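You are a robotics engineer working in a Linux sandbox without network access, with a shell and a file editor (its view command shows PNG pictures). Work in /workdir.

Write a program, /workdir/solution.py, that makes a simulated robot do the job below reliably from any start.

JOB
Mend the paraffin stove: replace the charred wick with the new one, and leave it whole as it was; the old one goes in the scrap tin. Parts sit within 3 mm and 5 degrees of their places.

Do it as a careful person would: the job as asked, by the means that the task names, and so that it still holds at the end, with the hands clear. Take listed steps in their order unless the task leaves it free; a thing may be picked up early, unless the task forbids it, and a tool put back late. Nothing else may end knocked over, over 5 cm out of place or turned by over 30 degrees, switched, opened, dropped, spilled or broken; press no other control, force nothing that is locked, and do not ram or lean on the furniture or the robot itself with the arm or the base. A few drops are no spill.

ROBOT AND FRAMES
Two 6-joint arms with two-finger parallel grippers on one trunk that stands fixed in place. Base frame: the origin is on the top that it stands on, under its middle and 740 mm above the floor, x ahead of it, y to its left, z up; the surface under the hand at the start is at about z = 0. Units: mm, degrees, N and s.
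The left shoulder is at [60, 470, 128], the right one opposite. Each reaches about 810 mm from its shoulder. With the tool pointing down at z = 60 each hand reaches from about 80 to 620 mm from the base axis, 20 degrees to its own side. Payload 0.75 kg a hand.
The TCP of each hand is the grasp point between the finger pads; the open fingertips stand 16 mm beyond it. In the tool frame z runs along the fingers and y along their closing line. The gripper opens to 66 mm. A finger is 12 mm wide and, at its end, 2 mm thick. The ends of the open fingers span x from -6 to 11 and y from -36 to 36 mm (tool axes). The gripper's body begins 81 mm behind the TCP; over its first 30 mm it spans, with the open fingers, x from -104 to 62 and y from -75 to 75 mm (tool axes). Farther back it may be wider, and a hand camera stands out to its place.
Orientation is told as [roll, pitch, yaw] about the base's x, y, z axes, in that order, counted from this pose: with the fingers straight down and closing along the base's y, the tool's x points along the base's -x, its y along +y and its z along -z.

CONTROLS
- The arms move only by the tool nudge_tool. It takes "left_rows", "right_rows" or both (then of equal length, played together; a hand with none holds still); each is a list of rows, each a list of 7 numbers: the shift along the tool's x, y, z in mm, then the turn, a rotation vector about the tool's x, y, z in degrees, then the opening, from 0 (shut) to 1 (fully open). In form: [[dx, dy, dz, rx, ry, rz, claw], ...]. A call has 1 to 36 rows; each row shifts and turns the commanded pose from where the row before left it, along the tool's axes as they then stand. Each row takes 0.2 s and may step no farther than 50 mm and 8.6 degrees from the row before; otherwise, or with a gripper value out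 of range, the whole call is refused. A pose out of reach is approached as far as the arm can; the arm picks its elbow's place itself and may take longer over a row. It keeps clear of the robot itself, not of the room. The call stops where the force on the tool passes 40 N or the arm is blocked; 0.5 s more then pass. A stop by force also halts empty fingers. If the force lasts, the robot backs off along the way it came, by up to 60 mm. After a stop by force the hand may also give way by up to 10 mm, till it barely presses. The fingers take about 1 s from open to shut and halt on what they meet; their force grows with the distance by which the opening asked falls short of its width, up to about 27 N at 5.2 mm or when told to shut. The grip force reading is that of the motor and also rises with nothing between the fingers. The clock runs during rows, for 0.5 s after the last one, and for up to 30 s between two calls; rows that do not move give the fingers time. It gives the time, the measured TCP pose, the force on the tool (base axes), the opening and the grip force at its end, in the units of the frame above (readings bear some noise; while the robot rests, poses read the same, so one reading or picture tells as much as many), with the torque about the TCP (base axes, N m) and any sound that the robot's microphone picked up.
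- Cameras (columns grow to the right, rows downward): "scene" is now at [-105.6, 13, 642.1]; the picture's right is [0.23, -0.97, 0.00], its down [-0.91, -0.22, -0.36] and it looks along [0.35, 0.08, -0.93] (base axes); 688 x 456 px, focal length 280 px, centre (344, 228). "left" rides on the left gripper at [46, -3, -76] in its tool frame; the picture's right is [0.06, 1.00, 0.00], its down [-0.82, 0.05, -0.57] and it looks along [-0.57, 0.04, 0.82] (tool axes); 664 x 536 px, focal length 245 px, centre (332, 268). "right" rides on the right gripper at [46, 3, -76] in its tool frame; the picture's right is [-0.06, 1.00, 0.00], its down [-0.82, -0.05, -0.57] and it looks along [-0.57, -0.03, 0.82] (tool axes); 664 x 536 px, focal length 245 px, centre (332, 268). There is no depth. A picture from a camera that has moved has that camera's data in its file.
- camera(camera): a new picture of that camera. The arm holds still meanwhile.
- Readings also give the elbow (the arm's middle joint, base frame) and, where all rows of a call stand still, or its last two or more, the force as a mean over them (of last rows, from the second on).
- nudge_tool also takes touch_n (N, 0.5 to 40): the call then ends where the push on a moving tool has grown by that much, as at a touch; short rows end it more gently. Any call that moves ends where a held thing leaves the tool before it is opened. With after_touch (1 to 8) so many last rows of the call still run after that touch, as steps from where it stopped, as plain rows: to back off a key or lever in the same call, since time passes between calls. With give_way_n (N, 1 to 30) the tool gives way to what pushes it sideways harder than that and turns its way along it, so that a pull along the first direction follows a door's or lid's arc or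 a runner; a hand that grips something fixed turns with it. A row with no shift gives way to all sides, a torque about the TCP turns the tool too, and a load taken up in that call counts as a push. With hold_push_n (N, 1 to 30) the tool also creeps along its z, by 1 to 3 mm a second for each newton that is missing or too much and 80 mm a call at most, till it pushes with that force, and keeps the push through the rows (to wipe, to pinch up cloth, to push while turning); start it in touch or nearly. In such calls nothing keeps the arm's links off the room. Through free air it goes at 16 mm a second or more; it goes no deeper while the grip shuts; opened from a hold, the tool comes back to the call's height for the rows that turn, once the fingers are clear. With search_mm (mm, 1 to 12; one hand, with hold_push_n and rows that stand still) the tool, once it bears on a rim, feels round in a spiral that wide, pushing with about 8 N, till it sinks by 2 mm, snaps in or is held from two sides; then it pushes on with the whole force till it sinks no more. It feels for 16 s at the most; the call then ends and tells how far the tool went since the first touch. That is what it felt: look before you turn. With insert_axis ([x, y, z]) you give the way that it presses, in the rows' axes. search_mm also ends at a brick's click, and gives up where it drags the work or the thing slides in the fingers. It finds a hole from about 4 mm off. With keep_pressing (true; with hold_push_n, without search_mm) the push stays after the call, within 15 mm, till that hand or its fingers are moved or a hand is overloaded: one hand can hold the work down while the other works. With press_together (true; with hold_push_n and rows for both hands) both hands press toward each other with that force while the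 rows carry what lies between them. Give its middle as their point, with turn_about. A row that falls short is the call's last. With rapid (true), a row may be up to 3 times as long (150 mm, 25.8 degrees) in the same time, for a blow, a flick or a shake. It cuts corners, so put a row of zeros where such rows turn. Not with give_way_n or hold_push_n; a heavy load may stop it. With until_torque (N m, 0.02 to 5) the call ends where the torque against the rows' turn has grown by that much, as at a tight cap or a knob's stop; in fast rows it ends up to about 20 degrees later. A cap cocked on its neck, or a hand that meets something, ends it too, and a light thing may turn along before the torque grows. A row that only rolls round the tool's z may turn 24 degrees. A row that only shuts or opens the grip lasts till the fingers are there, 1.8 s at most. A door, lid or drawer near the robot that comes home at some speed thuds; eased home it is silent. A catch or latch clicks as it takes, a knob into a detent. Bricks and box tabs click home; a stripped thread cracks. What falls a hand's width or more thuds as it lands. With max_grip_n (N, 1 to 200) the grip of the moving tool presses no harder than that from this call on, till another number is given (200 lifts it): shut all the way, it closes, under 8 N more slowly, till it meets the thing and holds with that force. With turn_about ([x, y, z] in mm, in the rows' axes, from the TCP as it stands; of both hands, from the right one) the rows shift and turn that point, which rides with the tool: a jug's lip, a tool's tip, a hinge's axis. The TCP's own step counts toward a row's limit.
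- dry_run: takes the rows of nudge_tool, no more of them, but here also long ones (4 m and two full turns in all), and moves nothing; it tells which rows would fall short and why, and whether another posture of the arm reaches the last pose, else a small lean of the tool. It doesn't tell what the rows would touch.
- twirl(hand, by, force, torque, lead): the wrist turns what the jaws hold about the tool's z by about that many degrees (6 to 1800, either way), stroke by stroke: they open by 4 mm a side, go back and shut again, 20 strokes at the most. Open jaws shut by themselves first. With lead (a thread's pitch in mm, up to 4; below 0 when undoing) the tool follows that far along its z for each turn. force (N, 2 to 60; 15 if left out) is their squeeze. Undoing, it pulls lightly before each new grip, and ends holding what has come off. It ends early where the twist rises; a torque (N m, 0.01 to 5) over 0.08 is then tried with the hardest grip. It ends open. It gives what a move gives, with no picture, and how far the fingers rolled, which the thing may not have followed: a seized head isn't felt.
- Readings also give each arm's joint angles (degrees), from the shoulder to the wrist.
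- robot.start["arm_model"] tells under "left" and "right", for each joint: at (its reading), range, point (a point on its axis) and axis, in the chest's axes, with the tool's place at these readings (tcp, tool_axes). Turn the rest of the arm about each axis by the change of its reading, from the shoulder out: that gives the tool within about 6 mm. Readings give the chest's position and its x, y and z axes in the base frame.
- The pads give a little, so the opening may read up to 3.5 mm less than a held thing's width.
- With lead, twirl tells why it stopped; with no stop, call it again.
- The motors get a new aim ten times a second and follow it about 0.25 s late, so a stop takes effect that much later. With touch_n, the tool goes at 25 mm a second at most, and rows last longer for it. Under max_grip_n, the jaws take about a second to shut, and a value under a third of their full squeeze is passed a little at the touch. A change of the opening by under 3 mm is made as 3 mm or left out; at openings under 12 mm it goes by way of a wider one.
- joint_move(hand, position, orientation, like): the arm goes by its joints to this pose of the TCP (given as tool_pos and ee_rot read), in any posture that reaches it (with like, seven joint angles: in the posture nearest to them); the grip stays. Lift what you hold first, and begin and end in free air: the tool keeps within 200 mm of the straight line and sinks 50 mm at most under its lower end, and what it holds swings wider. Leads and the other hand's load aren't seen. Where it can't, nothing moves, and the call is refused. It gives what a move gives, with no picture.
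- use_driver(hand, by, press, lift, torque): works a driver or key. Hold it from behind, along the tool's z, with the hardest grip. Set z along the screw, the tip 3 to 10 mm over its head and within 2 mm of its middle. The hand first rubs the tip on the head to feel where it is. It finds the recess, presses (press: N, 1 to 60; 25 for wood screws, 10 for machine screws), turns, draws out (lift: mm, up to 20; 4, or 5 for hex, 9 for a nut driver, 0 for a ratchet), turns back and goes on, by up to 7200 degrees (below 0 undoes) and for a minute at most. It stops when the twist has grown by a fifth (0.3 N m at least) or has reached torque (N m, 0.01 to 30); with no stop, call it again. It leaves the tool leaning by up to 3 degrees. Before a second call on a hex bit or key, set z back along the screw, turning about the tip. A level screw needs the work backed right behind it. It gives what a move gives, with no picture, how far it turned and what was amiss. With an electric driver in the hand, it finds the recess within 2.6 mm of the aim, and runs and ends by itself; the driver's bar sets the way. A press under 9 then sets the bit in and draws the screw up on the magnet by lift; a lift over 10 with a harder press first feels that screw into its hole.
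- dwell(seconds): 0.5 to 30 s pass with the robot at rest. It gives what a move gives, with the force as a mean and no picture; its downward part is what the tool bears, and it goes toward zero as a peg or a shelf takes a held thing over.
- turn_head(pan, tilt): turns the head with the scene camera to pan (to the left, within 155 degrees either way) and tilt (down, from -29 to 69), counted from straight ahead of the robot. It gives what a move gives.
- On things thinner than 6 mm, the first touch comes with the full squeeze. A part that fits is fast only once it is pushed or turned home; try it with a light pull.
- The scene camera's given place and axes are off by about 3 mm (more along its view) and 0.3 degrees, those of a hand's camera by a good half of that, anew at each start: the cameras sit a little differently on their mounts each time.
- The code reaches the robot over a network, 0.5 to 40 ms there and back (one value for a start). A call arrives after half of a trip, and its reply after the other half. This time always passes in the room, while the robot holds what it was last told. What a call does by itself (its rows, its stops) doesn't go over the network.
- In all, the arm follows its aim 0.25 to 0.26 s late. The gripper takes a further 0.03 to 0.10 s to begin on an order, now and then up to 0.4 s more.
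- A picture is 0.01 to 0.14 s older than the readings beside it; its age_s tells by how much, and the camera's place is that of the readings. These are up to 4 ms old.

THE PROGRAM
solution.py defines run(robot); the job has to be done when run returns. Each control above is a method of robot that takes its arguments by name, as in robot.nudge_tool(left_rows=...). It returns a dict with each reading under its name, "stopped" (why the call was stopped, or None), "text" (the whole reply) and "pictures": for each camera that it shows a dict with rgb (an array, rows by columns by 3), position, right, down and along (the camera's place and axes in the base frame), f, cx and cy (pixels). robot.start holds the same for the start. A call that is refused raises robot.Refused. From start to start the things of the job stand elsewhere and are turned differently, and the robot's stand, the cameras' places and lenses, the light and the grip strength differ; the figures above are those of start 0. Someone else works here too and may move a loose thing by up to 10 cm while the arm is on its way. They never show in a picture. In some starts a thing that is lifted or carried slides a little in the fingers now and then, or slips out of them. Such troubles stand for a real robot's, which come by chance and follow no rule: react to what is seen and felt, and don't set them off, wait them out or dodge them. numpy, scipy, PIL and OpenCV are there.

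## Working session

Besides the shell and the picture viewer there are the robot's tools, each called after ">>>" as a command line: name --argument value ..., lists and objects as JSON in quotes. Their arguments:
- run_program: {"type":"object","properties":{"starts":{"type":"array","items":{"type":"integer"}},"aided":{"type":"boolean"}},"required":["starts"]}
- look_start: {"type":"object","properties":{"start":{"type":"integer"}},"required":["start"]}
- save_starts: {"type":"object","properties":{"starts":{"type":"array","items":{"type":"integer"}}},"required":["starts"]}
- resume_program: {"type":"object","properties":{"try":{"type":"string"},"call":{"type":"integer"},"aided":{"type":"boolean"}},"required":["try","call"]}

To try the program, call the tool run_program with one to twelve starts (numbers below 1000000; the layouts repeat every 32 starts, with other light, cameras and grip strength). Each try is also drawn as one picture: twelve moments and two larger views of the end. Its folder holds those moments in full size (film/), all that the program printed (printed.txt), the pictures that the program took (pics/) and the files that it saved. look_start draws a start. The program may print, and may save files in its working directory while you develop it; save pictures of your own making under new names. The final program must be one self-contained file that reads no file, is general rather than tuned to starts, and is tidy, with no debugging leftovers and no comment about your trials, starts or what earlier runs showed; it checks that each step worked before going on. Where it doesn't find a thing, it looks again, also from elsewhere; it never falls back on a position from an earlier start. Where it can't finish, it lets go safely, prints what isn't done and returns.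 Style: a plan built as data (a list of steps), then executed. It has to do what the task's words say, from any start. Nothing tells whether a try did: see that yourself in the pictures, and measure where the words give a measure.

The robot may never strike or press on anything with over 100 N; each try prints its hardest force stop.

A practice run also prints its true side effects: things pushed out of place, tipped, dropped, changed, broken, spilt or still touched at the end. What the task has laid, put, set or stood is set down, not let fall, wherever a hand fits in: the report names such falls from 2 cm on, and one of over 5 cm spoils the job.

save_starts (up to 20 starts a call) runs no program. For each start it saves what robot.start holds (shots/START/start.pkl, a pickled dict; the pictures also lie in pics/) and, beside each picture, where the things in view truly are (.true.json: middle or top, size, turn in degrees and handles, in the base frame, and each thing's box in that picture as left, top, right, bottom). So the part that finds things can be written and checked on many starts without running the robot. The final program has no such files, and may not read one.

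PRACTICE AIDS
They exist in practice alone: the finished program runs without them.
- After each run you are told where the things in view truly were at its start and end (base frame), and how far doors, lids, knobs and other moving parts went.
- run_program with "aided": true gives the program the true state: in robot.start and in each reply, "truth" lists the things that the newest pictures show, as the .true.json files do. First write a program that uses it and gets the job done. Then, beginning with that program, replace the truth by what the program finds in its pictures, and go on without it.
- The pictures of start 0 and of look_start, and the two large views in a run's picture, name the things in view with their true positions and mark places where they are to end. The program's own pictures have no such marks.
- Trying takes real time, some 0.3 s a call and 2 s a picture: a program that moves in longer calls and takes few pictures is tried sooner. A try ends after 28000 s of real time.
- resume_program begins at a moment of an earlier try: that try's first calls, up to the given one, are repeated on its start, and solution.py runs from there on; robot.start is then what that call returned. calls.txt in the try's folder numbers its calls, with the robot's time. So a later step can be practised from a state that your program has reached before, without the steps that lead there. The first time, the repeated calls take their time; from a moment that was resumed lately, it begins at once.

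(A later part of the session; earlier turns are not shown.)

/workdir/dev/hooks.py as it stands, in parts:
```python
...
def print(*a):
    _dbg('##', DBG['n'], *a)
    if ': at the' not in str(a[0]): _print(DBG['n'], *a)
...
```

View /workdir/runs/019_start6/film.png

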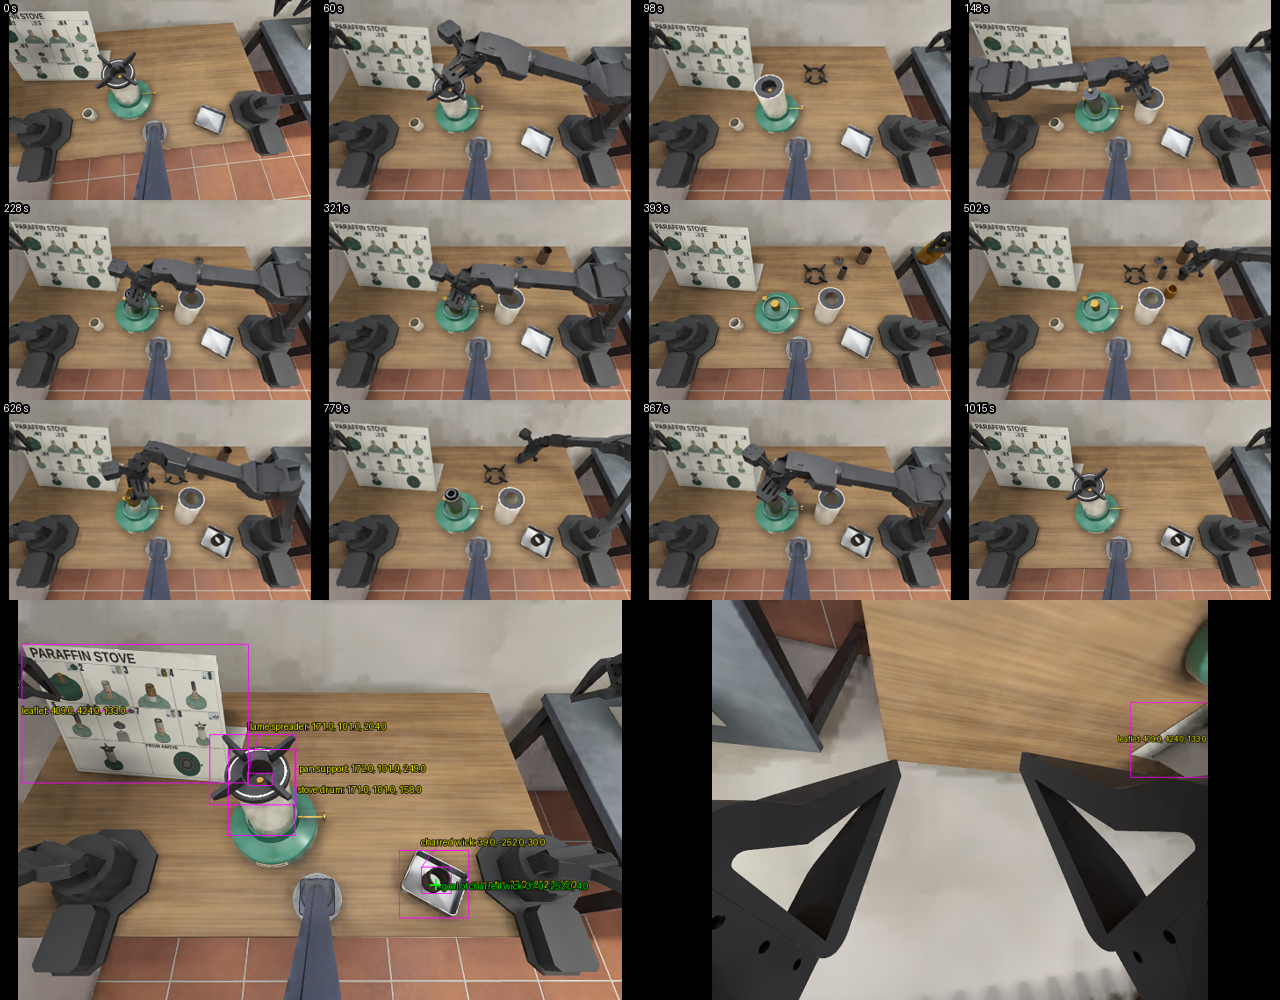

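```bash
cd /workdir && ls runs/019_start6 && awk '/== .* collar->table/{f=1} /== .* new wick->stove/{f=0} f' runs/019_start6/debug.txt | cut -c1-220
```

```text
calls.pkl
calls.txt
debug.txt
film
film.png
log.pkl
pics
printed.txt
solution.py
== 203 collar->table right cost 4.1 lean 30 az -4 25 from [174. 106.  72.] goal [ 390. -350.    0.] yaw -30
   203-204 r travel  pad [175.2 104.5 159.1] lag [ 0.8 -0.9 -4.4] F [ -2. -13.  -4.] gap 65.9
        m71 (205, 'right') TAN+CHA+COL sc 0.67 seen 0.73 sur 6.6 rot 0.8 d [-0.55 -1.42  0.68]
        m72 (205, 'right') COL sc 0.86 seen 1.00 sur 1.7 rot 0.8 d [-0.48 -0.04 -1.18]
   205-207 r settle  pad [174.1 105.9 144.5] lag [0. 0. 0.] F [ 3. 18.  1.] gap 65.9
        m73 (208, 'right') TAN+CHA+COL sc 0.65 seen 0.74 sur 1.3 rot 0.4 d [-0.41  0.36  0.73]
   208-211 r creep True pad [174.  105.  113.2] lag [-0.3 -2.9 -5.3] F [ -4. -12.  -2.] gap 65.9
        m74 (212, 'right') TAN+CHA+COL sc 0.58 seen 0.84 sur 0.5 rot 0.1 d [ 0.   -0.03  0.08]
   213-214 r set_gap  pad [174.8 106.3 114.5] lag [0.5 0.4 0.2] F [ -1. -10.   1.] gap 49.9
   214-221 r slide True pad [174.2 106.9 181.1] lag [-0.6 -0.2  0.3] F [-0.  0. -7.] gap 49.9 load [173.7 106.1 138.7] tilt [-0.  0.] yaw -0
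        T wick collar (170, 99, 167, -90, 0)
        T charred wick (170, 100, 131, -90, 0)
        m75 (222, 'right') COL sc 0.89 seen 0.86 sur 0.4 rot 0.9 d [-0.49 -0.39 -0.82]
   221-222 r sight_load  pad [174.5 106.5 180.9] lag [-0.6 -0.2  0.3] F [-0.  0. -7.] gap 49.9 load [174.2 104.9 138.4] tilt [0.  0.7] yaw -0
   222-224 r travel  pad [ 393.2 -339.1   78.4] lag [2.3 9.7 5.8] F [ 2.  3. 13.] gap 50.0 load [ 392.7 -338.    35.9] tilt [-0.5 -2.5] yaw -30
        T wick collar (393, -341, 62, -120, 9)
        T charred wick (396, -336, 28, -120, 6)
        m76 (225, 'right') COL sc 0.84 seen 0.85 sur 17.8 rot 6.3 d [1.08 1.71 4.1 ]
   224-225 r sight_load  pad [ 393.7 -339.9   77.9] lag [2.3 9.7 5.8] F [ 2.  3. 13.] gap 50.0 load [ 395.8 -334.8   35.6] tilt [-4.  -8.1] yaw -30
        T wick collar (393, -341, 60, -119, 11)
        T charred wick (395, -336, 28, -119, 4)
        m77 (226, 'scene') TAN+CHA sc 0.66 seen 1.00 sur 0.5 rot 0.1 d [0.07 1.26 2.1 ]
        m78 (226, 'scene') LEA sc 0.76 seen 0.90 sur 0.5 rot 0.2 d [ 0.17 -0.34  0.68]
        m79 (226, 'scene') TIN sc 0.67 seen 1.00 sur 0.3 rot 0.1 d [0.48 0.66 1.64]
        m80 (226, 'scene') WIC sc 0.75 seen 1.00 sur 0.0 rot 0.0 d [ 0.16 -0.13  0.04]
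        m81 (226, 'scene') INN sc 0.64 seen 1.00 sur 0.8 rot 0.0 d [-2.71 -1.38  0.75]
        m82 (226, 'scene') OUT sc 0.71 seen 0.43 sur 1.9 rot 0.0 d [-4.53 -0.73  1.5 ]
        m83 (226, 'scene') SPR sc 0.69 seen 1.00 sur 3.1 rot 0.0 d [-5.92 -0.03  1.65]
        m84 (226, 'scene') DRU sc 0.73 seen 1.00 sur 0.5 rot 0.1 d [-1.32  0.93  0.85]
        m85 (226, 'scene') SUP sc 0.70 seen 1.00 sur 3.1 rot 0.7 d [-5.6   1.44  1.67]
   226-232 r settle  pad [ 386.7 -349.8   55.6] lag [0. 0. 0.] F [ 2. -0. -8.] gap 50.0 load [ 388.  -351.8   12.9] tilt [-2.7  1.4] yaw -27
   232-234 r creep False pad [ 391.8 -346.3   54.3] lag [3.9 2.6 6.7] F [-6. -2. 12.] gap 50.1 load [ 392.7 -348.    11.7] tilt [-2.3  1. ] yaw -27
## 234 collar: it doesn't come to rest where it should
   234-235 r relax  pad [ 391.  -346.7   51.1] lag [-0.7 -0.4 -3.2] F [ 2.  1. -6.] gap 50.0 load [ 391.5 -348.3    8.5] tilt [-1.7  0.9] yaw -27
        T wick collar (391, -349, 40, -116, 1)
        T charred wick (391, -350, 26, -116, 0)
        m86 (237, 'scene') TAN+CHA sc 0.66 seen 1.00 sur 0.6 rot 0.1 d [-0.05  1.23  2.24]
        m87 (237, 'scene') LEA sc 0.75 seen 0.90 sur 0.6 rot 0.2 d [ 0.13 -0.38  0.6 ]
        m88 (237, 'scene') TIN sc 0.66 seen 1.00 sur 0.4 rot 0.1 d [0.58 0.74 1.84]
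        m89 (237, 'scene') WIC sc 0.75 seen 1.00 sur 0.0 rot 0.0 d [ 0.1  -0.16 -0.02]
        m90 (237, 'scene') INN sc 0.62 seen 1.00 sur 0.6 rot 0.0 d [-2.4  -1.39  0.42]
        m91 (237, 'scene') OUT sc 0.73 seen 0.41 sur 2.1 rot 0.0 d [-4.71 -0.86  1.49]
        m92 (237, 'scene') SPR sc 0.68 seen 1.00 sur 3.1 rot 0.0 d [-6.   -0.05  1.61]
        m93 (237, 'scene') DRU sc 0.73 seen 1.00 sur 0.5 rot 0.1 d [-1.38  0.86  0.87]
        m94 (237, 'scene') SUP sc 0.70 seen 1.00 sur 3.1 rot 0.7 d [-5.61  1.36  1.73]
== 237 collar->table right cost 3.4 lean 25 az -3 -1 from [174. 106.  72.] goal [ 430. -460.    0.] yaw -75
   237-238 r travel  pad [ 431.  -459.1   72. ] lag [-0.2  0.8 -0.7] F [-8.  1. -2.] gap 50.0 load [ 429.8 -459.    29.3] tilt [ 0.  -0.3] yaw -75
        T wick collar (433, -462, 61, -165, 1)
        T charred wick (433, -459, 28, -165, 6)
        m95 (239, 'right') COL sc 0.86 seen 0.82 sur 11.8 rot 0.3 d [ 0.33  4.99 -1.03]
   238-239 r sight_load  pad [ 431.1 -459.3   71.9] lag [-0.2  0.8 -0.7] F [-8.  1. -2.] gap 50.0 load [ 431.4 -458.9   34.1] tilt [ 0.2 -0.6] yaw -75
        T charred wick (433, -460, 27, -165, 3)
        m96 (240, 'scene') TAN+CHA sc 0.66 seen 1.00 sur 0.6 rot 0.0 d [-0.07  1.24  2.28]
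        m97 (240, 'scene') LEA sc 0.75 seen 0.90 sur 0.6 rot 0.2 d [ 0.13 -0.38  0.62]
        m98 (240, 'scene') TIN sc 0.65 seen 1.00 sur 0.3 rot 0.1 d [0.35 0.69 1.52]
        m99 (240, 'scene') WIC sc 0.75 seen 1.00 sur 0.0 rot 0.0 d [ 0.09 -0.17  0.01]
        m100 (240, 'scene') INN sc 0.64 seen 1.00 sur 1.0 rot 0.0 d [-2.93 -1.53  0.87]
        m101 (240, 'scene') OUT sc 0.56 seen 1.00 sur 2.2 rot 0.0 d [-4.65 -1.29  1.79]
        m102 (240, 'scene') SPR sc 0.67 seen 1.00 sur 3.0 rot 0.0 d [-5.88 -0.36  1.5 ]
        m103 (240, 'scene') DRU sc 0.73 seen 1.00 sur 0.5 rot 0.1 d [-1.34  0.85  0.91]
        m104 (240, 'scene') SUP sc 0.71 seen 1.00 sur 3.1 rot 0.7 d [-5.61  1.39  1.64]
   240-243 r settle  pad [ 427.7 -459.1   53.1] lag [0. 0. 0.] F [ 4. -0. -8.] gap 50.0 load [ 429.8 -459.1   15.3] tilt [-2.4 -0.1] yaw -75
   243-245 r creep False pad [ 430.  -459.4   51.9] lag [2.4 0.9 6.6] F [-10.   0.  14.] gap 50.0 load [ 432.1 -459.3   14.2] tilt [-2.4 -0.2] yaw -75
## 245 collar: it doesn't come to rest where it should
   245-246 r relax  pad [ 430.3 -459.3   52.2] lag [0.3 0.  0.3] F [ 2. -1.  0.] gap 50.0 load [ 432.4 -459.3   14.5] tilt [-2.4 -0.2] yaw -75
   247-248 r travel  pad [ 248.9 -419.6  334.8] lag [-2.6  0.1 -4.7] F [ 1.  1. -7.] gap 50.0 load [ 250.8 -418.5  297.1] tilt [-2.  -1.5] yaw -61
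        T wick collar (252, -425, 325, -150, 2)
        T charred wick (252, -425, 310, -151, 2)
        m105 (249, 'scene') TAN+CHA sc 0.66 seen 1.00 sur 0.5 rot 0.0 d [-0.03  1.3   2.08]
        m106 (249, 'scene') LEA sc 0.75 seen 0.90 sur 0.5 rot 0.2 d [ 0.09 -0.3   0.62]
        m107 (249, 'scene') TIN sc 0.66 seen 1.00 sur 0.3 rot 0.1 d [0.38 0.72 1.61]
        m108 (249, 'scene') WIC sc 0.75 seen 1.00 sur 0.0 rot 0.0 d [ 0.06 -0.06 -0.02]
        m109 (249, 'scene') INN sc 0.56 seen 1.00 sur 0.6 rot 0.0 d [-2.35 -1.04  0.66]
        m110 (249, 'scene') OUT sc 0.59 seen 1.00 sur 2.4 rot 0.0 d [-4.83 -1.45  1.83]
        m111 (249, 'scene') SPR sc 0.67 seen 1.00 sur 3.1 rot 0.0 d [-5.99  0.05  1.66]
        m112 (249, 'scene') DRU sc 0.73 seen 1.00 sur 0.5 rot 0.1 d [-1.34  0.94  0.92]
        m113 (249, 'scene') SUP sc 0.69 seen 1.00 sur 3.0 rot 0.7 d [-5.49  1.49  1.62]
== 249 collar->table right cost 3.8 lean 25 az -3 -5 from [174. 106.  72.] goal [ 390. -350.    0.] yaw -60
   249-250 r travel  pad [ 388.9 -351.9   73.4] lag [-0.6 -1.8  5.6] F [-6. -5. -0.] gap 50.0 load [ 389.4 -352.    35.6] tilt [-0.1  0.1] yaw -60
        T wick collar (389, -355, 63, -150, 0)
        T charred wick (390, -354, 48, -150, 3)
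        m114 (251, 'right') COL sc 0.83 seen 0.83 sur 0.0 rot 0.2 d [-0.02  0.11  0.03]
   250-251 r sight_load  pad [ 388.9 -351.9   73.4] lag [-0.6 -1.8  5.6] F [-6. -5. -0.] gap 50.0 load [ 389.5 -352.    35.7] tilt [-0.2  0.1] yaw -60
        T wick collar (390, -354, 62, -149, 0)
        T charred wick (390, -354, 47, -150, 3)
        m115 (252, 'scene') TAN+CHA sc 0.66 seen 1.00 sur 0.6 rot 0.1 d [-0.07  1.24  2.25]
        m116 (252, 'scene') LEA sc 0.75 seen 0.90 sur 0.6 rot 0.2 d [ 0.12 -0.38  0.6 ]
        m117 (252, 'scene') TIN sc 0.66 seen 1.00 sur 0.3 rot 0.1 d [0.54 0.72 1.73]
        m118 (252, 'scene') WIC sc 0.75 seen 1.00 sur 0.0 rot 0.0 d [ 0.06 -0.17  0.02]
        m119 (252, 'scene') INN sc 0.57 seen 1.00 sur 0.7 rot 0.0 d [-2.39 -1.48  0.39]
        m120 (252, 'scene') OUT sc 0.00 seen 0.00 sur 0.0 rot 0.0 d [0. 0. 0.]
        m121 (252, 'scene') SPR sc 0.67 seen 1.00 sur 3.1 rot 0.0 d [-5.94 -0.12  1.6 ]
        m122 (252, 'scene') DRU sc 0.73 seen 1.00 sur 0.5 rot 0.1 d [-1.35  0.86  0.9 ]
        m123 (252, 'scene') SUP sc 0.71 seen 1.00 sur 3.1 rot 0.6 d [-5.65  1.4   1.76]
   252-254 r settle  pad [ 388.7 -351.1   52.4] lag [0. 0. 0.] F [ 9.  5. -4.] gap 50.0 load [ 390.8 -350.4   14.7] tilt [-2.4 -0.9] yaw -60
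   254-259 r creep True pad [ 389.5 -350.3   39.8] lag [1.8 0.9 5.2] F [-9. -4. 14.] gap 50.0 load [ 390.5 -350.2    2.1] tilt [-0.7  0. ] yaw -60
   259-262 r slide False pad [ 392.  -349.6   38.6] lag [6.1 2.6 9.6] F [ 2.  2. 10.] gap 50.0 load [ 393.5 -349.1    0.9] tilt [-1.6 -0.7] yaw -60
   262-263 r relax  pad [ 392.1 -349.6   38.7] lag [ 0.1 -0.   0.1] F [-1. -0.  0.] gap 50.0 load [ 393.6 -349.1    1. ] tilt [-1.5 -0.8] yaw -61
   263-264 r set_gap  pad [ 392.3 -350.3   39. ] lag [ 0.3 -0.7  0.4] F [-0. -0. -0.] gap 66.0
   264-269 r slide True pad [ 391.8 -349.2   79.1] lag [-1.   0.2 -1. ] F [ 1. -0. -7.] gap 66.0
        T wick collar (391, -349, 28, -150, 0)
        T charred wick (391, -350, 26, -150, 0)
        m124 (270, 'right') COL sc 0.81 seen 1.00 sur 2.0 rot 0.2 d [ 3.47  0.38 -1.81]
## 270 collar: at the table
== 270 charred wick->scrap tin right cost 2.1 lean 30 az -4 41 from [174. 106.  72.] goal [  40.4 -241.     4. ] yaw 60
   270-271 r travel  pad [175.  103.6 150.9] lag [ 0.6 -1.7 -8. ] F [ -2. -14.  -4.] gap 63.0
        m125 (272, 'right') TAN+CHA sc 0.62 seen 0.73 sur 1.0 rot 0.1 d [-1.06 -1.16  0.38]
        m126 (272, 'right') CHA sc 0.29 seen 0.94 sur 10.9 rot 1.8 d [-1.96 -2.02 -1.69]
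## 272 charred wick: it isn't in its place
   272-273 r relax  pad [176.1 104.4 153.8] lag [ 2.  -0.3  0.8] F [ 0. -0.  1.] gap 63.0
   274-275 r set_gap  pad [176.1 104.4 153.8] lag [ 2.  -0.3  0.8] F [ 0. -1.  1.] gap 63.0
   275-277 r travel  pad [ 250.7 -418.9  336.9] lag [-0.4  0.7 -2.6] F [4. 2. 5.] gap 63.0
        m127 (278, 'scene') TAN sc 0.77 seen 1.00 sur 0.6 rot 0.1 d [-0.03  1.3   2.16]
        m128 (278, 'scene') LEA sc 0.76 seen 0.90 sur 0.5 rot 0.2 d [ 0.11 -0.29  0.58]
        m129 (278, 'scene') TIN sc 0.65 seen 1.00 sur 0.2 rot 0.1 d [0.3  0.69 1.36]
        m130 (278, 'scene') WIC sc 0.75 seen 1.00 sur 0.0 rot 0.0 d [ 0.04 -0.08  0.01]
        m131 (278, 'scene') COL sc 0.60 seen 1.00 sur 1.0 rot 0.0 d [-3.07 -0.81  1.27]
        m132 (278, 'scene') INN sc 0.58 seen 1.00 sur 0.7 rot 0.0 d [-2.35 -1.58  0.47]
        m133 (278, 'scene') OUT sc 0.59 seen 1.00 sur 2.4 rot 0.0 d [-4.84 -1.49  1.81]
        m134 (278, 'scene') SPR sc 0.65 seen 1.00 sur 2.9 rot 0.0 d [-5.79 -0.09  1.53]
        m135 (278, 'scene') DRU sc 0.73 seen 1.00 sur 0.5 rot 0.1 d [-1.32  0.94  0.95]
        m136 (278, 'scene') SUP sc 0.70 seen 1.00 sur 3.0 rot 0.7 d [-5.58  1.48  1.63]
## 278 the charred wick may have come off inside the collar
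== 278 collar->table right cost 5.2 lean 20 az 9 1 from [ 392. -347.    0.] goal [ 280. -260.    0.] yaw -45
   278-279 r travel  pad [ 385.3 -346.3   86.8] lag [-6.4  0.3 -4.7] F [-8. -3. -1.] gap 66.0
        m137 (280, 'right') CHA+COL sc 0.74 seen 1.00 sur 1.0 rot 0.2 d [ 0.81  1.35 -0.37]
        m138 (280, 'right') COL sc 0.79 seen 1.00 sur 0.0 rot 0.0 d [-0.03  0.04 -0.03]
   280-283 r settle  pad [ 391.1 -345.8   72.4] lag [0. 0. 0.] F [ 8.  4. -1.] gap 66.0
        m139 (284, 'right') CHA+COL sc 0.77 seen 1.00 sur 0.5 rot 0.1 d [-0.47  0.5  -0.41]
   284-287 r creep True pad [ 391.8 -346.    42.7] lag [-1.5 -1.4 -1.9] F [-8. -2. -0.] gap 66.0
        m140 (288, 'right') CHA+COL sc 0.79 seen 1.00 sur 0.0 rot 0.1 d [-0.22  0.01 -0.03]
   288-289 r set_gap  pad [ 391.9 -346.2   42.5] lag [ 0.2 -0.3 -0.4] F [-4. -2. -1.] gap 51.5
   289-296 r slide True pad [ 392.2 -346.3  107. ] lag [-0.2 -0.7 -2.3] F [ 2.  0. -8.] gap 51.5 load [ 391.7 -346.1   64.5] tilt [0.2 0.3] yaw -60
        T wick collar (393, -350, 93, -150, 0)
        m141 (297, 'right') COL sc 0.84 seen 0.86 sur 0.2 rot 0.3 d [-0.37  0.35  0.3 ]
   296-297 r sight_load  pad [ 392.2 -346.4  107.3] lag [-0.2 -0.7 -2.3] F [ 2.  0. -8.] gap 51.5 load [ 392.3 -346.3   64.9] tilt [ 0. -0.] yaw -60
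   297-298 r travel  pad [ 282.3 -259.9   75.3] lag [2.3 0.2 2.9] F [1. 1. 5.] gap 51.5 load [ 283.  -260.    32.9] tilt [-0.7  0.2] yaw -45
        T wick collar (282, -264, 60, -138, 1)
        m142 (299, 'right') COL sc 0.89 seen 0.86 sur 0.6 rot 0.0 d [-0.04 -0.97  0.66]
   298-299 r sight_load  pad [ 282.3 -260.    75.7] lag [2.3 0.2 2.9] F [1. 1. 5.] gap 51.5 load [ 283.  -260.1   32.1] tilt [-0.8  0.2] yaw -45
        T wick collar (281, -264, 60, -138, 1)
        m143 (300, 'scene') TAN sc 0.76 seen 1.00 sur 0.5 rot 0.0 d [-0.01  1.23  2.21]
        m144 (300, 'scene') LEA sc 0.76 seen 0.90 sur 0.6 rot 0.2 d [ 0.08 -0.39  0.63]
        m145 (300, 'scene') TIN sc 0.68 seen 1.00 sur 0.5 rot 0.1 d [0.78 0.81 2.13]
        m146 (300, 'scene') WIC sc 0.75 seen 1.00 sur 0.0 rot 0.0 d [ 0.09 -0.21 -0.  ]
        m147 (300, 'scene') CHA sc 0.00 seen 0.00 sur 0.0 rot 0.0 d [0. 0. 0.]
        m148 (300, 'scene') INN sc 0.74 seen 0.53 sur 0.4 rot 0.0 d [-2.03 -1.03  0.29]
        m149 (300, 'scene') OUT sc 0.34 seen 0.29 sur 0.1 rot 0.0 d [-0.98 -0.08  0.41]
        m150 (300, 'scene') SPR sc 0.65 seen 1.00 sur 3.0 rot 0.0 d [-5.86 -0.15  1.56]
        m151 (300, 'scene') DRU sc 0.73 seen 1.00 sur 0.5 rot 0.1 d [-1.34  0.88  0.9 ]
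        m152 (300, 'scene') SUP sc 0.70 seen 1.00 sur 3.1 rot 0.7 d [-5.63  1.39  1.66]
   300-303 r settle  pad [ 278.1 -261.6   58.9] lag [0. 0. 0.] F [ 4.  4. -6.] gap 51.5 load [ 280.1 -259.9   15.3] tilt [-2.4 -2.2] yaw -45
   303-306 r creep True pad [ 279.9 -261.2   45.6] lag [-2.  -2.6 -3. ] F [-5. -6.  0.] gap 51.5 load [ 280.3 -260.9    2. ] tilt [-0.4 -0.3] yaw -45
   306-309 r slide False pad [ 281.5 -258.6   43.3] lag [1.2 1.5 1.7] F [ 2.  4. 11.] gap 51.5 load [ 282.2 -257.8   -0.2] tilt [-0.8 -1. ] yaw -45
   309-310 r relax  pad [ 281.4 -258.6   43.3] lag [-0.1 -0.  -0. ] F [ 3.  1. -0.] gap 51.4 load [ 282.3 -257.8   -0.3] tilt [-1.  -1.1] yaw -45
   310-311 r set_gap  pad [ 281.4 -258.7   43.3] lag [-0.1 -0.1 -0. ] F [ 3.  2. -0.] gap 66.0
   311-315 r slide True pad [ 281.4 -259.1   76.9] lag [-1.7 -1.1 -1.5] F [ 1.  1. -8.] gap 66.0
        T wick collar (280, -263, 28, -137, 0)
        m153 (316, 'right') COL sc 0.82 seen 1.00 sur 0.4 rot 0.2 d [ 0.01 -0.22 -1.27]
== 316 charred wick->scrap tin right cost 2.6 lean 20 az 9 -5 from [ 392. -346.    0.] goal [  40.4 -241.     4. ] yaw 0
   316-317 r travel  pad [ 389.8 -345.9   86.1] lag [-1.7 -0.2 -0.9] F [-8. -2. -0.] gap 63.0
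        m154 (318, 'right') CHA sc 0.79 seen 1.00 sur 0.9 rot 0.3 d [-0.21  0.68 -0.71]
        m155 (318, 'right') CHA sc 0.79 seen 1.00 sur 0.0 rot 0.1 d [ 0.01  0.05 -0.02]
   318-320 r settle  pad [ 391.8 -346.5   68.8] lag [0. 0. 0.] F [ 8.  3. -2.] gap 63.0
        m156 (321, 'right') CHA sc 0.83 seen 1.00 sur 0.2 rot 0.1 d [-0.22  0.15 -0.27]
   321-324 r creep True pad [ 390.6 -346.1   38.4] lag [-2.4 -1.1 -1.7] F [-7. -2. -1.] gap 63.0
        m157 (325, 'right') CHA sc 0.80 seen 1.00 sur 0.1 rot 0.1 d [-0.27 -0.07  0.27]
   326-327 r set_gap  pad [ 391.  -347.1   37.6] lag [ 0.4 -1.  -0.1] F [-8. -3.  3.] gap 44.7
   327-329 r slide True pad [ 391.4 -347.    57. ] lag [ 0.8 -0.9 -0.5] F [ 0.  1. -8.] gap 44.7 load [ 391.6 -346.4   19.4] tilt [-0.   0.1] yaw -60
        T charred wick (392, -350, 45, -150, 0)
        m158 (330, 'right') CHA sc 0.79 seen 0.78 sur 0.2 rot 0.1 d [-0.49  0.48  0.13]
   329-330 r sight_load  pad [ 391.4 -347.    57.1] lag [ 0.8 -0.9 -0.5] F [ 0.  1. -8.] gap 44.7 load [ 392.2 -346.7   19.9] tilt [0.  0.2] yaw -60
   330-331 r travel  pad [  46.3 -244.1   96.7] lag [ 5.7 -2.  -4.6] F [ 2. -6. -2.] gap 44.7 load [  47.  -243.5   59.4] tilt [-1.1  0.7] yaw 0
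        T charred wick (45, -249, 87, -90, 1)
        m159 (332, 'right') CHA sc 0.82 seen 0.78 sur 0.0 rot 0.2 d [-0.    0.03  0.24]
        m160 (332, 'right') TIN sc 0.54 seen 0.56 sur 2.4 rot 0.9 d [-1.04 -4.3  -4.39]
   331-332 r sight_load  pad [  45.9 -243.2   98.2] lag [ 5.7 -2.  -4.6] F [ 2. -6. -2.] gap 44.7 load [  46.9 -242.3   60.9] tilt [-1.4  0.3] yaw 0
   332-334 r settle  pad [  40.7 -249.5   55.5] lag [0. 0. 0.] F [-2.  6.  2.] gap 44.7 load [  40.3 -245.2   18.4] tilt [ 0.7 -4.9] yaw -1
   334-337 r creep True pad [  41.2 -248.4   43.2] lag [ 0.4 -3.6 -3.2] F [ 1. -7. -0.] gap 44.7 load [  41.  -246.6    5.9] tilt [ 0.3 -1.2] yaw -1
   337-340 r slide False pad [  41.  -245.8   41.3] lag [0.2 1.4 1.3] F [0. 6. 5.] gap 44.7 load [  40.9 -243.4    4. ] tilt [ 0.2 -2.1] yaw -0
   340-341 r relax  pad [  41.  -245.7   41.4] lag [0.  0.1 0.1] F [-1.  1.  4.] gap 44.7 load [  40.7 -243.3    4.1] tilt [ 0.4 -2.1] yaw 0
   341-342 r set_gap  pad [  40.9 -245.7   41.4] lag [-0.1  0.1  0.1] F [0. 1. 2.] gap 62.7
   342-346 r slide True pad [  41.6 -245.9   74.7] lag [ 0.1 -2.8 -3.1] F [-1.  1. -7.] gap 62.7
        T charred wick (39, -252, 30, -90, 0)
        m161 (347, 'right') CHA sc 0.80 seen 1.00 sur 1.0 rot 0.3 d [ 0.34 -0.83 -1.51]
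## 347 charred wick: at the scrap tin
   347-348 r travel  pad [ 250.4 -420.2  335.5] lag [-0.4 -0.5 -4. ] F [-1. -2. -8.] gap 62.7
```

```bash
cd /workdir && awk '/== .* flame spreader->stove/{f=1} /== .* drum->stove/{f=0} f' runs/019_start6/debug.txt | grep -v "'scene'" | cut -c1-220; ls runs/019_start6/pics | sed -n '1,12p'; ls runs/019_start6/pics | wc -l; cat dev/ov.py; cat dev/R.py
```

```text
== 541 flame spreader->stove right cost 1.0 lean 30 az 18 -4 from [ 512. -238.   -0.] goal [174.3 105.5 187. ] yaw -0
   541-542 r travel  pad [ 510.  -236.6   64. ] lag [-1.8  1.7 -4. ] F [-7. -3.  2.] gap 31.0
        m230 (543, 'right') SPR sc 0.83 seen 1.00 sur 2.2 rot 0.3 d [2.47 2.33 0.86]
        m231 (543, 'right') SPR sc 0.83 seen 1.00 sur 0.0 rot 0.1 d [-0.01  0.01  0.03]
   543-546 r settle  pad [ 511.6 -235.9   49.2] lag [0. 0. 0.] F [ 9.  4. -4.] gap 31.0
        m232 (547, 'right') SPR sc 0.84 seen 1.00 sur 0.0 rot 0.0 d [ 0.08  0.17 -0.  ]
   547-550 r creep True pad [ 510.6 -236.1   24. ] lag [-2.9 -1.5 -3.9] F [-8. -4.  3.] gap 31.0
        m233 (551, 'right') SPR sc 0.81 seen 0.85 sur 0.1 rot 0.0 d [ 0.05 -0.14  0.17]
   554-555 r set_gap  pad [ 511.5 -234.3   25.2] lag [-0.4  0.8  0.3] F [1. 0. 4.] gap 12.6
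## 557    !! call 557 stopped: stopped in row 3 (right hand): the held thing left the tool; the commanded pose is now the measured one
## 557 flame spreader: the right hand was stopped: stopped in row 3 (right hand): the held thing left the tool; the commanded pose is now the measured one
   557-558 r relax  pad [ 510.3 -234.9   42.7] lag [-0.9 -0.1 -2.2] F [-1. -1.  2.] gap 0.0 load [ 510.  -236.8   17.5] tilt [0.4 0.5] yaw -29
## 559 the flame spreader has slipped out
   559-560 r set_gap  pad [ 509.7 -234.5   42.3] lag [-1.4  0.4 -2.5] F [2. 0. 4.] gap 31.0
   560-563 r slide True pad [ 508.9 -234.1   51.2] lag [ -4.3  -1.  -11.1] F [ 1.  1. -7.] gap 31.0
   563-564 r travel  pad [ 250.3 -420.4  335.6] lag [-0.8 -0.7 -3.8] F [ 1.  2. -6.] gap 31.0
        T flame spreader (516, -245, 17, -109, 0)
== 565 flame spreader->stove right cost 1.8 lean 30 az 48 -4 from [ 510. -237.    0.] goal [174.3 105.5 187. ] yaw -0
   565-566 r travel  pad [ 509.3 -239.    72. ] lag [-0.9 -1.9  4. ] F [-11.  -3.  -0.] gap 31.0
        T flame spreader (533, -249, 17, -108, 0)
        m240 (567, 'right') SPR sc 0.83 seen 1.00 sur 20.8 rot 0.7 d [-18.59   0.53  -3.44]
        m241 (567, 'right') SPR sc 0.83 seen 1.00 sur 0.0 rot 0.2 d [-0.05  0.    0.04]
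   567-570 r settle  pad [ 524.7 -245.2   48.6] lag [0. 0. 0.] F [14.  2. -3.] gap 31.0
        T flame spreader (581, -260, 17, -108, 0)
        m242 (571, 'right') SPR sc 0.16 seen 1.00 sur 3.4 rot 0.1 d [-1.03  1.85  2.78]
## 571 flame spreader: the right hand doesn't see the flame spreader
   571-572 r relax  pad [ 526.  -245.4   48.8] lag [ 0.9 -0.1 -0.1] F [ 5.  1. -0.] gap 31.0
   573-574 r set_gap  pad [ 526.  -245.4   48.8] lag [ 0.9 -0.1 -0.1] F [5. 2. 0.] gap 31.0
   574-575 r slide True pad [ 524.8 -245.2   51.1] lag [-0.2  0.1 -0.9] F [ 4.  2. -7.] gap 31.0
   575-576 r travel  pad [ 249.5 -420.4  336.5] lag [-1.5 -0.6 -3. ] F [ 2. -1. -5.] gap 31.0
## 577 the flame spreader has been moved
== 577 flame spreader->stove right cost 1.8 lean 30 az 37 -19 from [ 580. -252.    0.] goal [174.3 105.5 187. ] yaw -0
   577-578 r travel  pad [ 577.9 -252.3   71.8] lag [-1.9  0.1  3.8] F [-10.  -2.   1.] gap 31.0
        m249 (579, 'right') SPR sc 0.83 seen 1.00 sur 2.8 rot 0.1 d [-3.82 -0.71 -4.53]
        m250 (579, 'right') SPR sc 0.84 seen 1.00 sur 0.0 rot 0.1 d [ 0.02  0.04 -0.04]
   579-581 r settle  pad [ 580.8 -257.3   48.2] lag [0. 0. 0.] F [2. 0. 5.] gap 31.0
        m251 (582, 'right') SPR sc 0.82 seen 1.00 sur 0.2 rot 0.0 d [-0.68  0.17  0.04]
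   582-584 r creep True pad [ 579.1 -256.6   24.3] lag [-2.6 -0.6 -4.2] F [-12.  -3.   2.] gap 31.0
        m252 (585, 'right') SPR sc 0.82 seen 0.85 sur 0.4 rot 0.0 d [-0.29 -0.24  0.43]
   586-587 r set_gap  pad [ 581.6 -257.4   23.3] lag [ 0.7 -0.  -0.2] F [-12.  -3.   0.] gap 12.6
   587-589 r slide True pad [ 582.5 -258.3   43.7] lag [ 1.  -1.7  0.3] F [ 3.  1. -7.] gap 12.6 load [ 582.2 -258.5   20.4] tilt [-0.1 -0. ] yaw -0
        T flame spreader (583, -260, 37, -108, 0)
        m253 (590, 'right') SPR sc 0.90 seen 0.68 sur 0.1 rot 0.1 d [-0.28  0.4   0.15]
   589-590 r sight_load  pad [ 582.6 -258.4   43.8] lag [ 1.  -1.7  0.3] F [ 3.  1. -7.] gap 12.6 load [ 582.7 -258.4   20.8] tilt [-0.1 -0.1] yaw -0
   590-591 r travel  pad [175.3 106.8 231.4] lag [ 0.9  1.5 -7.6] F [ -2. -16.  -5.] gap 12.6 load [175.7 106.2 208.5] tilt [-0.9  1.4] yaw -0
        T flame spreader (173, 101, 227, -108, 2)
        m254 (592, 'right') SPR sc 0.92 seen 0.68 sur 0.0 rot 0.1 d [ 0.   -0.05 -0.07]
        m255 (592, 'right') TAN+WIC+COL+INN+OUT sc 0.76 seen 0.41 sur 0.4 rot 0.3 d [-0.05 -1.14 -0.95]
   591-592 r sight_load  pad [176.4 106.3 233. ] lag [ 0.9  1.5 -7.6] F [ -2. -16.  -5.] gap 12.6 load [176.9 105.7 210. ] tilt [-1.2  1.1] yaw -0
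   592-595 r settle  pad [174.5 105.  223.4] lag [0. 0. 0.] F [0. 7. 5.] gap 12.6 load [174.5 105.4 200.4] tilt [ 0.1 -1.2] yaw -0
        T flame spreader (170, 100, 218, -108, 1)
        m256 (596, 'right') SPR sc 0.92 seen 0.68 sur 0.0 rot 0.2 d [-0.01 -0.03 -0.05]
        m257 (596, 'right') TAN+WIC+COL+INN+OUT sc 0.83 seen 0.36 sur 0.3 rot 0.0 d [-0.15 -0.38  0.21]
   595-596 r sight_load  pad [174.4 105.1 223.8] lag [0. 0. 0.] F [0. 7. 5.] gap 12.6 load [174.3 105.4 200.8] tilt [ 0.2 -1.1] yaw -0
   592-596 r line_up True pad [174.4 105.1 223.8] lag [0. 0. 0.] F [0. 7. 5.] gap 12.6 load [174.3 105.4 200.8] tilt [ 0.2 -1.1] yaw -0
   596-601 r creep True pad [174.  105.8 211. ] lag [-0.6 -1.8  0.6] F [ -1. -16.  -6.] gap 12.6 load [174.  105.5 188. ] tilt [0.1 0.4] yaw -0
        T inner flame tube (170, 101, 156, -90, 0)
        T flame spreader (170, 100, 205, -108, 0)
        m258 (602, 'right') SPR sc 0.91 seen 0.68 sur 0.0 rot 0.1 d [ 0.01  0.03 -0.04]
        m259 (602, 'right') TAN+WIC+COL+INN+OUT sc 0.79 seen 0.37 sur 0.4 rot 0.1 d [ 0.04 -0.05  0.21]
   601-602 r sight_load  pad [174.1 105.9 211.1] lag [-0.6 -1.8  0.6] F [ -1. -16.  -6.] gap 12.6 load [174.  105.6 188.2] tilt [0.1 0.4] yaw -0
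   602-604 r creep True pad [174.8 106.1 210.1] lag [1.4 0.3 2. ] F [-0. -5.  0.] gap 12.6 load [174.6 105.7 187.2] tilt [0.5 0.4] yaw -0
        T inner flame tube (171, 101, 156, -90, 0)
        T flame spreader (171, 100, 204, -108, 0)
        m260 (605, 'right') SPR sc 0.90 seen 0.68 sur 0.0 rot 0.1 d [0.01 0.01 0.06]
        m261 (605, 'right') TAN+WIC+COL+INN+OUT sc 0.78 seen 0.37 sur 0.2 rot 0.0 d [ 0.01 -0.03 -0.23]
   604-605 r sight_load  pad [174.9 106.1 210. ] lag [1.4 0.3 2. ] F [-0. -5.  0.] gap 12.6 load [174.7 105.9 187.1] tilt [0.4 0.3] yaw -0
   596-605 r push_home True pad [174.9 106.1 210. ] lag [1.4 0.3 2. ] F [-0. -5.  0.] gap 12.6 load [174.7 105.9 187.1] tilt [0.4 0.3] yaw -0
   605-606 r relax  pad [174.8 106.5 212.2] lag [-0.   0.3  2.2] F [-1. -9. -6.] gap 12.6 load [174.6 106.3 189.3] tilt [0.6 0.1] yaw -0
   606-607 r set_gap  pad [175.7 107.  212.8] lag [0.8 0.8 2.8] F [1. 5. 1.] gap 31.6
   607-610 r slide True pad [175.5 107.5 239.8] lag [0.1 1.1 0.5] F [ -1. -18.  -8.] gap 31.6
        T inner flame tube (170, 101, 156, -89, 0)
        T flame spreader (171, 101, 204, -108, 0)
        m262 (611, 'right') TAN+WIC+COL+INN+OUT sc 0.84 seen 0.28 sur 0.1 rot 0.1 d [ 0.15 -0.23 -0.09]
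        m263 (611, 'right') SPR sc 0.90 seen 1.00 sur 0.2 rot 0.1 d [0.12 0.58 0.75]
   610-611 r inspect  pad [175.4 107.3 239.8] lag [0.1 1.1 0.5] F [ -1. -18.  -8.] gap 31.6
## 611 flame spreader: at the stove
   611-612 r travel  pad [ 250.2 -421.4  335.2] lag [-0.7 -1.9 -4.3] F [ 1.  1. -5.] gap 31.6
000_left.json
000_left.png
000_right.json
000_right.png
000_scene.json
000_scene.png
002_scene.json
002_scene.png
006_left.json
006_left.png
009_left.json
009_left.png
312
"""usage: ov.py run cols k m1 m2 ... : overlays of logged matches (cyan prior, red result)"""
from R import *
log=loadlog(sys.argv[1]); ims=[]; k=float(sys.argv[3])
for a in sys.argv[4:]:
    full=a.endswith('f'); e=log[int(a.rstrip('f'))]; v=view(e)
    im=overlay(v,items(e),items(e,'others',False),k=int(max(k,1)),box=(0,0,*v.free.shape[::-1]) if full else None,its2=items(e,moved=False),label=f"m{a} {v.name} {e['score']:.2f}")
    ims.append(im)
tile(ims,int(sys.argv[2]))
"""dev tools on the current API: logs, overlays, bundle adjustment"""
import sys,glob,json,pickle,cv2,numpy as np
sys.path.insert(0,'/workdir/dev')
import S as lib
from S import *
import scipy.sparse as sp
np.set_printoptions(precision=2,suppress=True,linewidth=200)
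def rundir(n): return glob.glob(f'/workdir/runs/{n}*')[0]
def loadpic(b):
    j=json.load(open(b+'.json')); j['rgb']=cv2.imread(b+'.png')[:,:,::-1].copy(); return j
def loadlog(n):
    d=rundir(n); log=pickle.load(open(d+'/log.pkl','rb'))
    fs=sorted(glob.glob(d+'/pics/*.png')); sums=[]
    for f in fs: sums.append(float(cv2.GaussianBlur(cv2.imread(f).astype(np.float32),(0,0),.8).sum(dtype=np.float64)))
    sums=np.array(sums)
    for e in log: e['file']=fs[int(np.argmin(abs(sums-e['sum'])))][:-4]
    return log
def view(e):
    p=loadpic(e['file']); v=View(p); v.rgb=p['rgb']; v.name=e['file'].split('/')[-1]
    v.free=np.unpackbits(e['free'])[:v.free.size].reshape(v.free.shape).astype(bool); return v
def items(e,key='items',moved=True):
    return [(getattr(lib,n),(e['X'] if moved else np.eye(4))@T) for n,T in e[key] if n and hasattr(lib,n)]
def overlay(v,its,others=(),k=2,box=None,gamma=.7,pad=25,rot=True,its2=None,label=None):
    P,uv,nn=v.marks(its,others,3.)
    if box is None:
        box=(int(max(0,uv[:,0].min()-pad)),int(max(0,uv[:,1].min()-pad)),int(min(v.free.shape[1],uv[:,0].max()+pad)),int(min(v.free.shape[0],uv[:,1].max()+pad))) if len(uv) else (0,0,*v.free.shape[::-1])
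    x0,y0,x1,y1=box
    im=(255*(v.rgb[y0:y1,x0:x1,::-1]/255.)**gamma).astype(np.uint8); im=cv2.resize(im,None,fx=k,fy=k,interpolation=cv2.INTER_CUBIC)
    for pts,c in ((v.marks(its2,others,3.)[1] if its2 else [],(255,255,0)),(uv,(0,0,255))):
        for u in pts:
            x,y=((u-[x0,y0]+.5)*k-.5).round().astype(int)
            if 0<=y<im.shape[0] and 0<=x<im.shape[1]: im[y:y+(k>2)+1,x:x+(k>2)+1]=c
    if rot and 'scene' not in v.name: im=cv2.rotate(im,cv2.ROTATE_180)
    cv2.putText(im,label or v.name,(3,14),0,.5,(0,255,255),1); return im
def tile(ims,cols,out='/workdir/pics/a.png'):
    rows=[]
    for i in range(0,len(ims),cols):
        H=max(x.shape[0] for x in ims[i:i+cols]); rows.append(np.hstack([cv2.copyMakeBorder(x,0,H-x.shape[0],0,2,0) for x in ims[i:i+cols]]))
    W=max(r.shape[1] for r in rows); cv2.imwrite(out,np.vstack([cv2.copyMakeBorder(r,0,2,0,W-r.shape[1],0) for r in rows]))
def tagged(v,its,others):
    out=[]
    for m,(s,T) in enumerate(its):
        eye=inverse(T)[:3,3]; rows=s.round_outline(eye,3/v.focal); p,t=s.outline(eye,3/v.focal)
        tag=np.full((len(p),5),-1.); tag[:,0]=m; tag[:len(rows),1:]=rows[:,:4]; out.append((carry(T,p),t@T[:3,:3].T,tag))
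    P,Tn,tag=(np.vstack(c) for c in zip(*out)); keep=v.shows(P)
    for s,T in [*its,*others]: keep[keep]=~s.hides(carry(inverse(T),P[keep]),inverse(T)[:3,3])
    P,Tn,tag=P[keep],Tn[keep],tag[keep]; uv=v.project(P); al=v.project(P+1e-3*Tn)-uv; al/=np.maximum(np.linalg.norm(al,axis=1),1e-12)[:,None]
    return P,uv,np.c_[-al[:,1],al[:,0]],tag
def ba(obs,sig,reaches=(5,4,3,3,2,2,2,2),ties=()):
    """obs: dicts(view, items, cov, others). sig: {shape: Kx2}. ties: (shape,i,shape,j,axis)"""
    off={};n=6*len(obs); v0={}
    for s in sig: s.corners=s.corners.copy(); off[s]=n; n+=s.corners.size; v0[s]=s.corners.copy()
    for o in obs: o.setdefault('X',np.eye(4))
    for rc in reaches:
        data=[];tg=[]
        for k,o in enumerate(obs):
            its=cur(o); v=o['view']; P,uv,nn,tags=tagged(v,its,o.get('others',()))
            if len(P)<5: continue
            d,w=v.edges(uv,nn,rc); Jp=v.leverage(P,nn); g=Jp[:,3:]
            J=np.zeros((len(P),n)); J[:,6*k:6*k+6]=Jp; r=np.arange(len(P))
            for m,(s,T) in enumerate(its):
                if s not in off: continue
                sel=(tags[:,0]==m)&(tags[:,1]>=0); t=tags[sel]; gb=g[sel]@T[:3,:3]
                gr=gb[:,0]*np.cos(t[:,4])+gb[:,1]*np.sin(t[:,4]); gz=gb[:,2]
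                for col,ww in ((1,1-t[:,3]),(2,t[:,3])):
                    i=off[s]+2*t[:,col].astype(int); np.add.at(J,(r[sel],i),gr*ww); np.add.at(J,(r[sel],i+1),gz*ww)
            data.append((sp.csr_matrix(J),d,w)); tg+=[(id(its[int(a)][0]),int(b),int(c)) for a,b,c in tags[:,:3]]
        J=sp.vstack([x[0] for x in data]); d=np.concatenate([x[1] for x in data]); w0=np.concatenate([x[2] for x in data])
        W=np.zeros((n,n)); x0=np.zeros(n)
        for k,o in enumerate(obs): W[6*k:6*k+6,6*k:6*k+6]=np.linalg.inv(o['cov']+spread(.005,.005)); x0[6*k:6*k+6]=untwist(o['X'])
        for s in sig:
            i=np.arange(s.corners.size)+off[s]; W[i,i]=1/np.ravel(sig[s])**2; x0[i]=(s.corners-v0[s]).ravel()
        for s,i,s2,j,ax in ties:
            e=np.zeros(n); e[off[s]+2*i+ax]=1; e[off[s2]+2*j+ax]=-1; W+=1e4*np.outer(e,e)
        x=np.zeros(n)
        for _ in range(6):
            w=w0/(1+((d-J@x)/(.3*rc))**2)**2/max(.8,.3*rc)**2
            H=(J.T@sp.diags(w)@J).toarray()+W; x=np.linalg.solve(H,J.T@(w*d)-W@x0)
        for k,o in enumerate(obs): o['X']=twist(x[6*k:6*k+6])@o['X']
        for s in sig: s.corners+=x[off[s]:off[s]+s.corners.size].reshape(-1,2)
    sd=np.sqrt(np.diag(np.linalg.inv(H))); sc=w0*np.exp(-.5*((d-J@x)/.7)**2); print('score',sc.mean()); tg=np.array(tg)
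    for s in sig:
        e=sd[off[s]:off[s]+s.corners.size].reshape(-1,2); mine=tg[:,0]==id(s)
        def q(i,j):
            m=mine&(tg[:,1]==i)&(tg[:,2]==j); return f'{sc[m].mean():.2f}/{m.sum()}' if m.any() else '-'
        print('  '.join(f'({a:.2f}~{c:.1f},{b:.2f}~{d_:.1f},{k:.0f})[{q(i,i)} {q(i,i+1)}]' for i,((a,b),(c,d_),k) in enumerate(zip(s.corners,e,s.kinds))))
def cur(o): return [(s,o['X']@T) for s,T in o['items']]
def sigma(s,v=2.): return np.where(s.kinds[:,None]>=0,v,.01)*np.ones((1,2))
```

```bash
cd /workdir/dev && python3 ov.py 019_start6 3 1 75f 76f 95f 114f 141f 126f && python3 -c "
import cv2
im=cv2.imread('/workdir/pics/a.png'); print(im.shape); cv2.imwrite('/workdir/pics/a.png',cv2.resize(im,None,fx=.8,fy=.8,interpolation=cv2.INTER_AREA))"; cd ..; for s in 2 5 30 6; do awk '/== .* collar->table/{f=1} /== .* charred wick/{f=0} f' runs/019_start$s/debug.txt | grep -v "'scene'" | head -16 | grep -E "set_gap|slide|T |creep"| cut -c1-200; echo; done
```

```text
(1076, 1998, 3)
   211-214 r creep True pad [169.5  98.9 112.9] lag [-1.8 -1.1 -2.9] F [ -1. -11.  -0.] gap 65.9
   216-217 r set_gap  pad [171.3  97.9 118.1] lag [ 0.6 -0.6  2.2] F [ 2. 14.  0.] gap 49.9
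   217-225 r slide True pad [170.8  97.8 182.7] lag [-0.5 -3.2 -3.4] F [ -2. -13.  -5.] gap 49.9 load [169.3  97.7 136.6] tilt [0.4 0.8] yaw 0
        T wick collar (171, 99, 165, -90, 1)
        T wick collar (548, -368, 52, -150, 2)

   208-211 r creep True pad [168.9  98.3 114. ] lag [-0.3 -1.  -4.3] F [ -3. -11.  -2.] gap 66.0
   212-213 r set_gap  pad [169.3  98.7 113.9] lag [0.5 0.6 0.4] F [ -1. -10.   0.] gap 49.9
   213-220 r slide True pad [169.9  99.3 178.9] lag [ 1.1 -0.4 -3.4] F [ 1.  2. -5.] gap 49.9 load [169.4  98.3 137. ] tilt [0.2 0.7] yaw -1
        T wick collar (171, 101, 166, -91, 0)
        T wick collar (537, -366, 49, -164, 1)

   220-223 r creep True pad [171.   98.  113.2] lag [-0.  -2.  -1.1] F [ -2. -10.  -1.] gap 65.9
   227-228 r set_gap  pad [172.1  98.9 116.6] lag [ 0.7 -0.6  0.2] F [1. 7. 0.] gap 49.8
   228-235 r slide True pad [172.7  99.3 181.2] lag [ 1.8 -1.2 -2.5] F [ -2. -13.  -4.] gap 49.8 load [171.7  98.9 136.6] tilt [0.1 0.6] yaw -0
        T wick collar (171, 99, 165, -90, 1)
        T charred wick (170, 99, 98, -90, 0)
        T wick collar (535, -367, 52, -165, 1)

   208-211 r creep True pad [174.  105.  113.2] lag [-0.3 -2.9 -5.3] F [ -4. -12.  -2.] gap 65.9
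   213-214 r set_gap  pad [174.8 106.3 114.5] lag [0.5 0.4 0.2] F [ -1. -10.   1.] gap 49.9
   214-221 r slide True pad [174.2 106.9 181.1] lag [-0.6 -0.2  0.3] F [-0.  0. -7.] gap 49.9 load [173.7 106.1 138.7] tilt [-0.  0.] yaw -0
        T wick collar (170, 99, 167, -90, 0)
        T charred wick (170, 100, 131, -90, 0)
        T wick collar (393, -341, 62, -120, 9)
```

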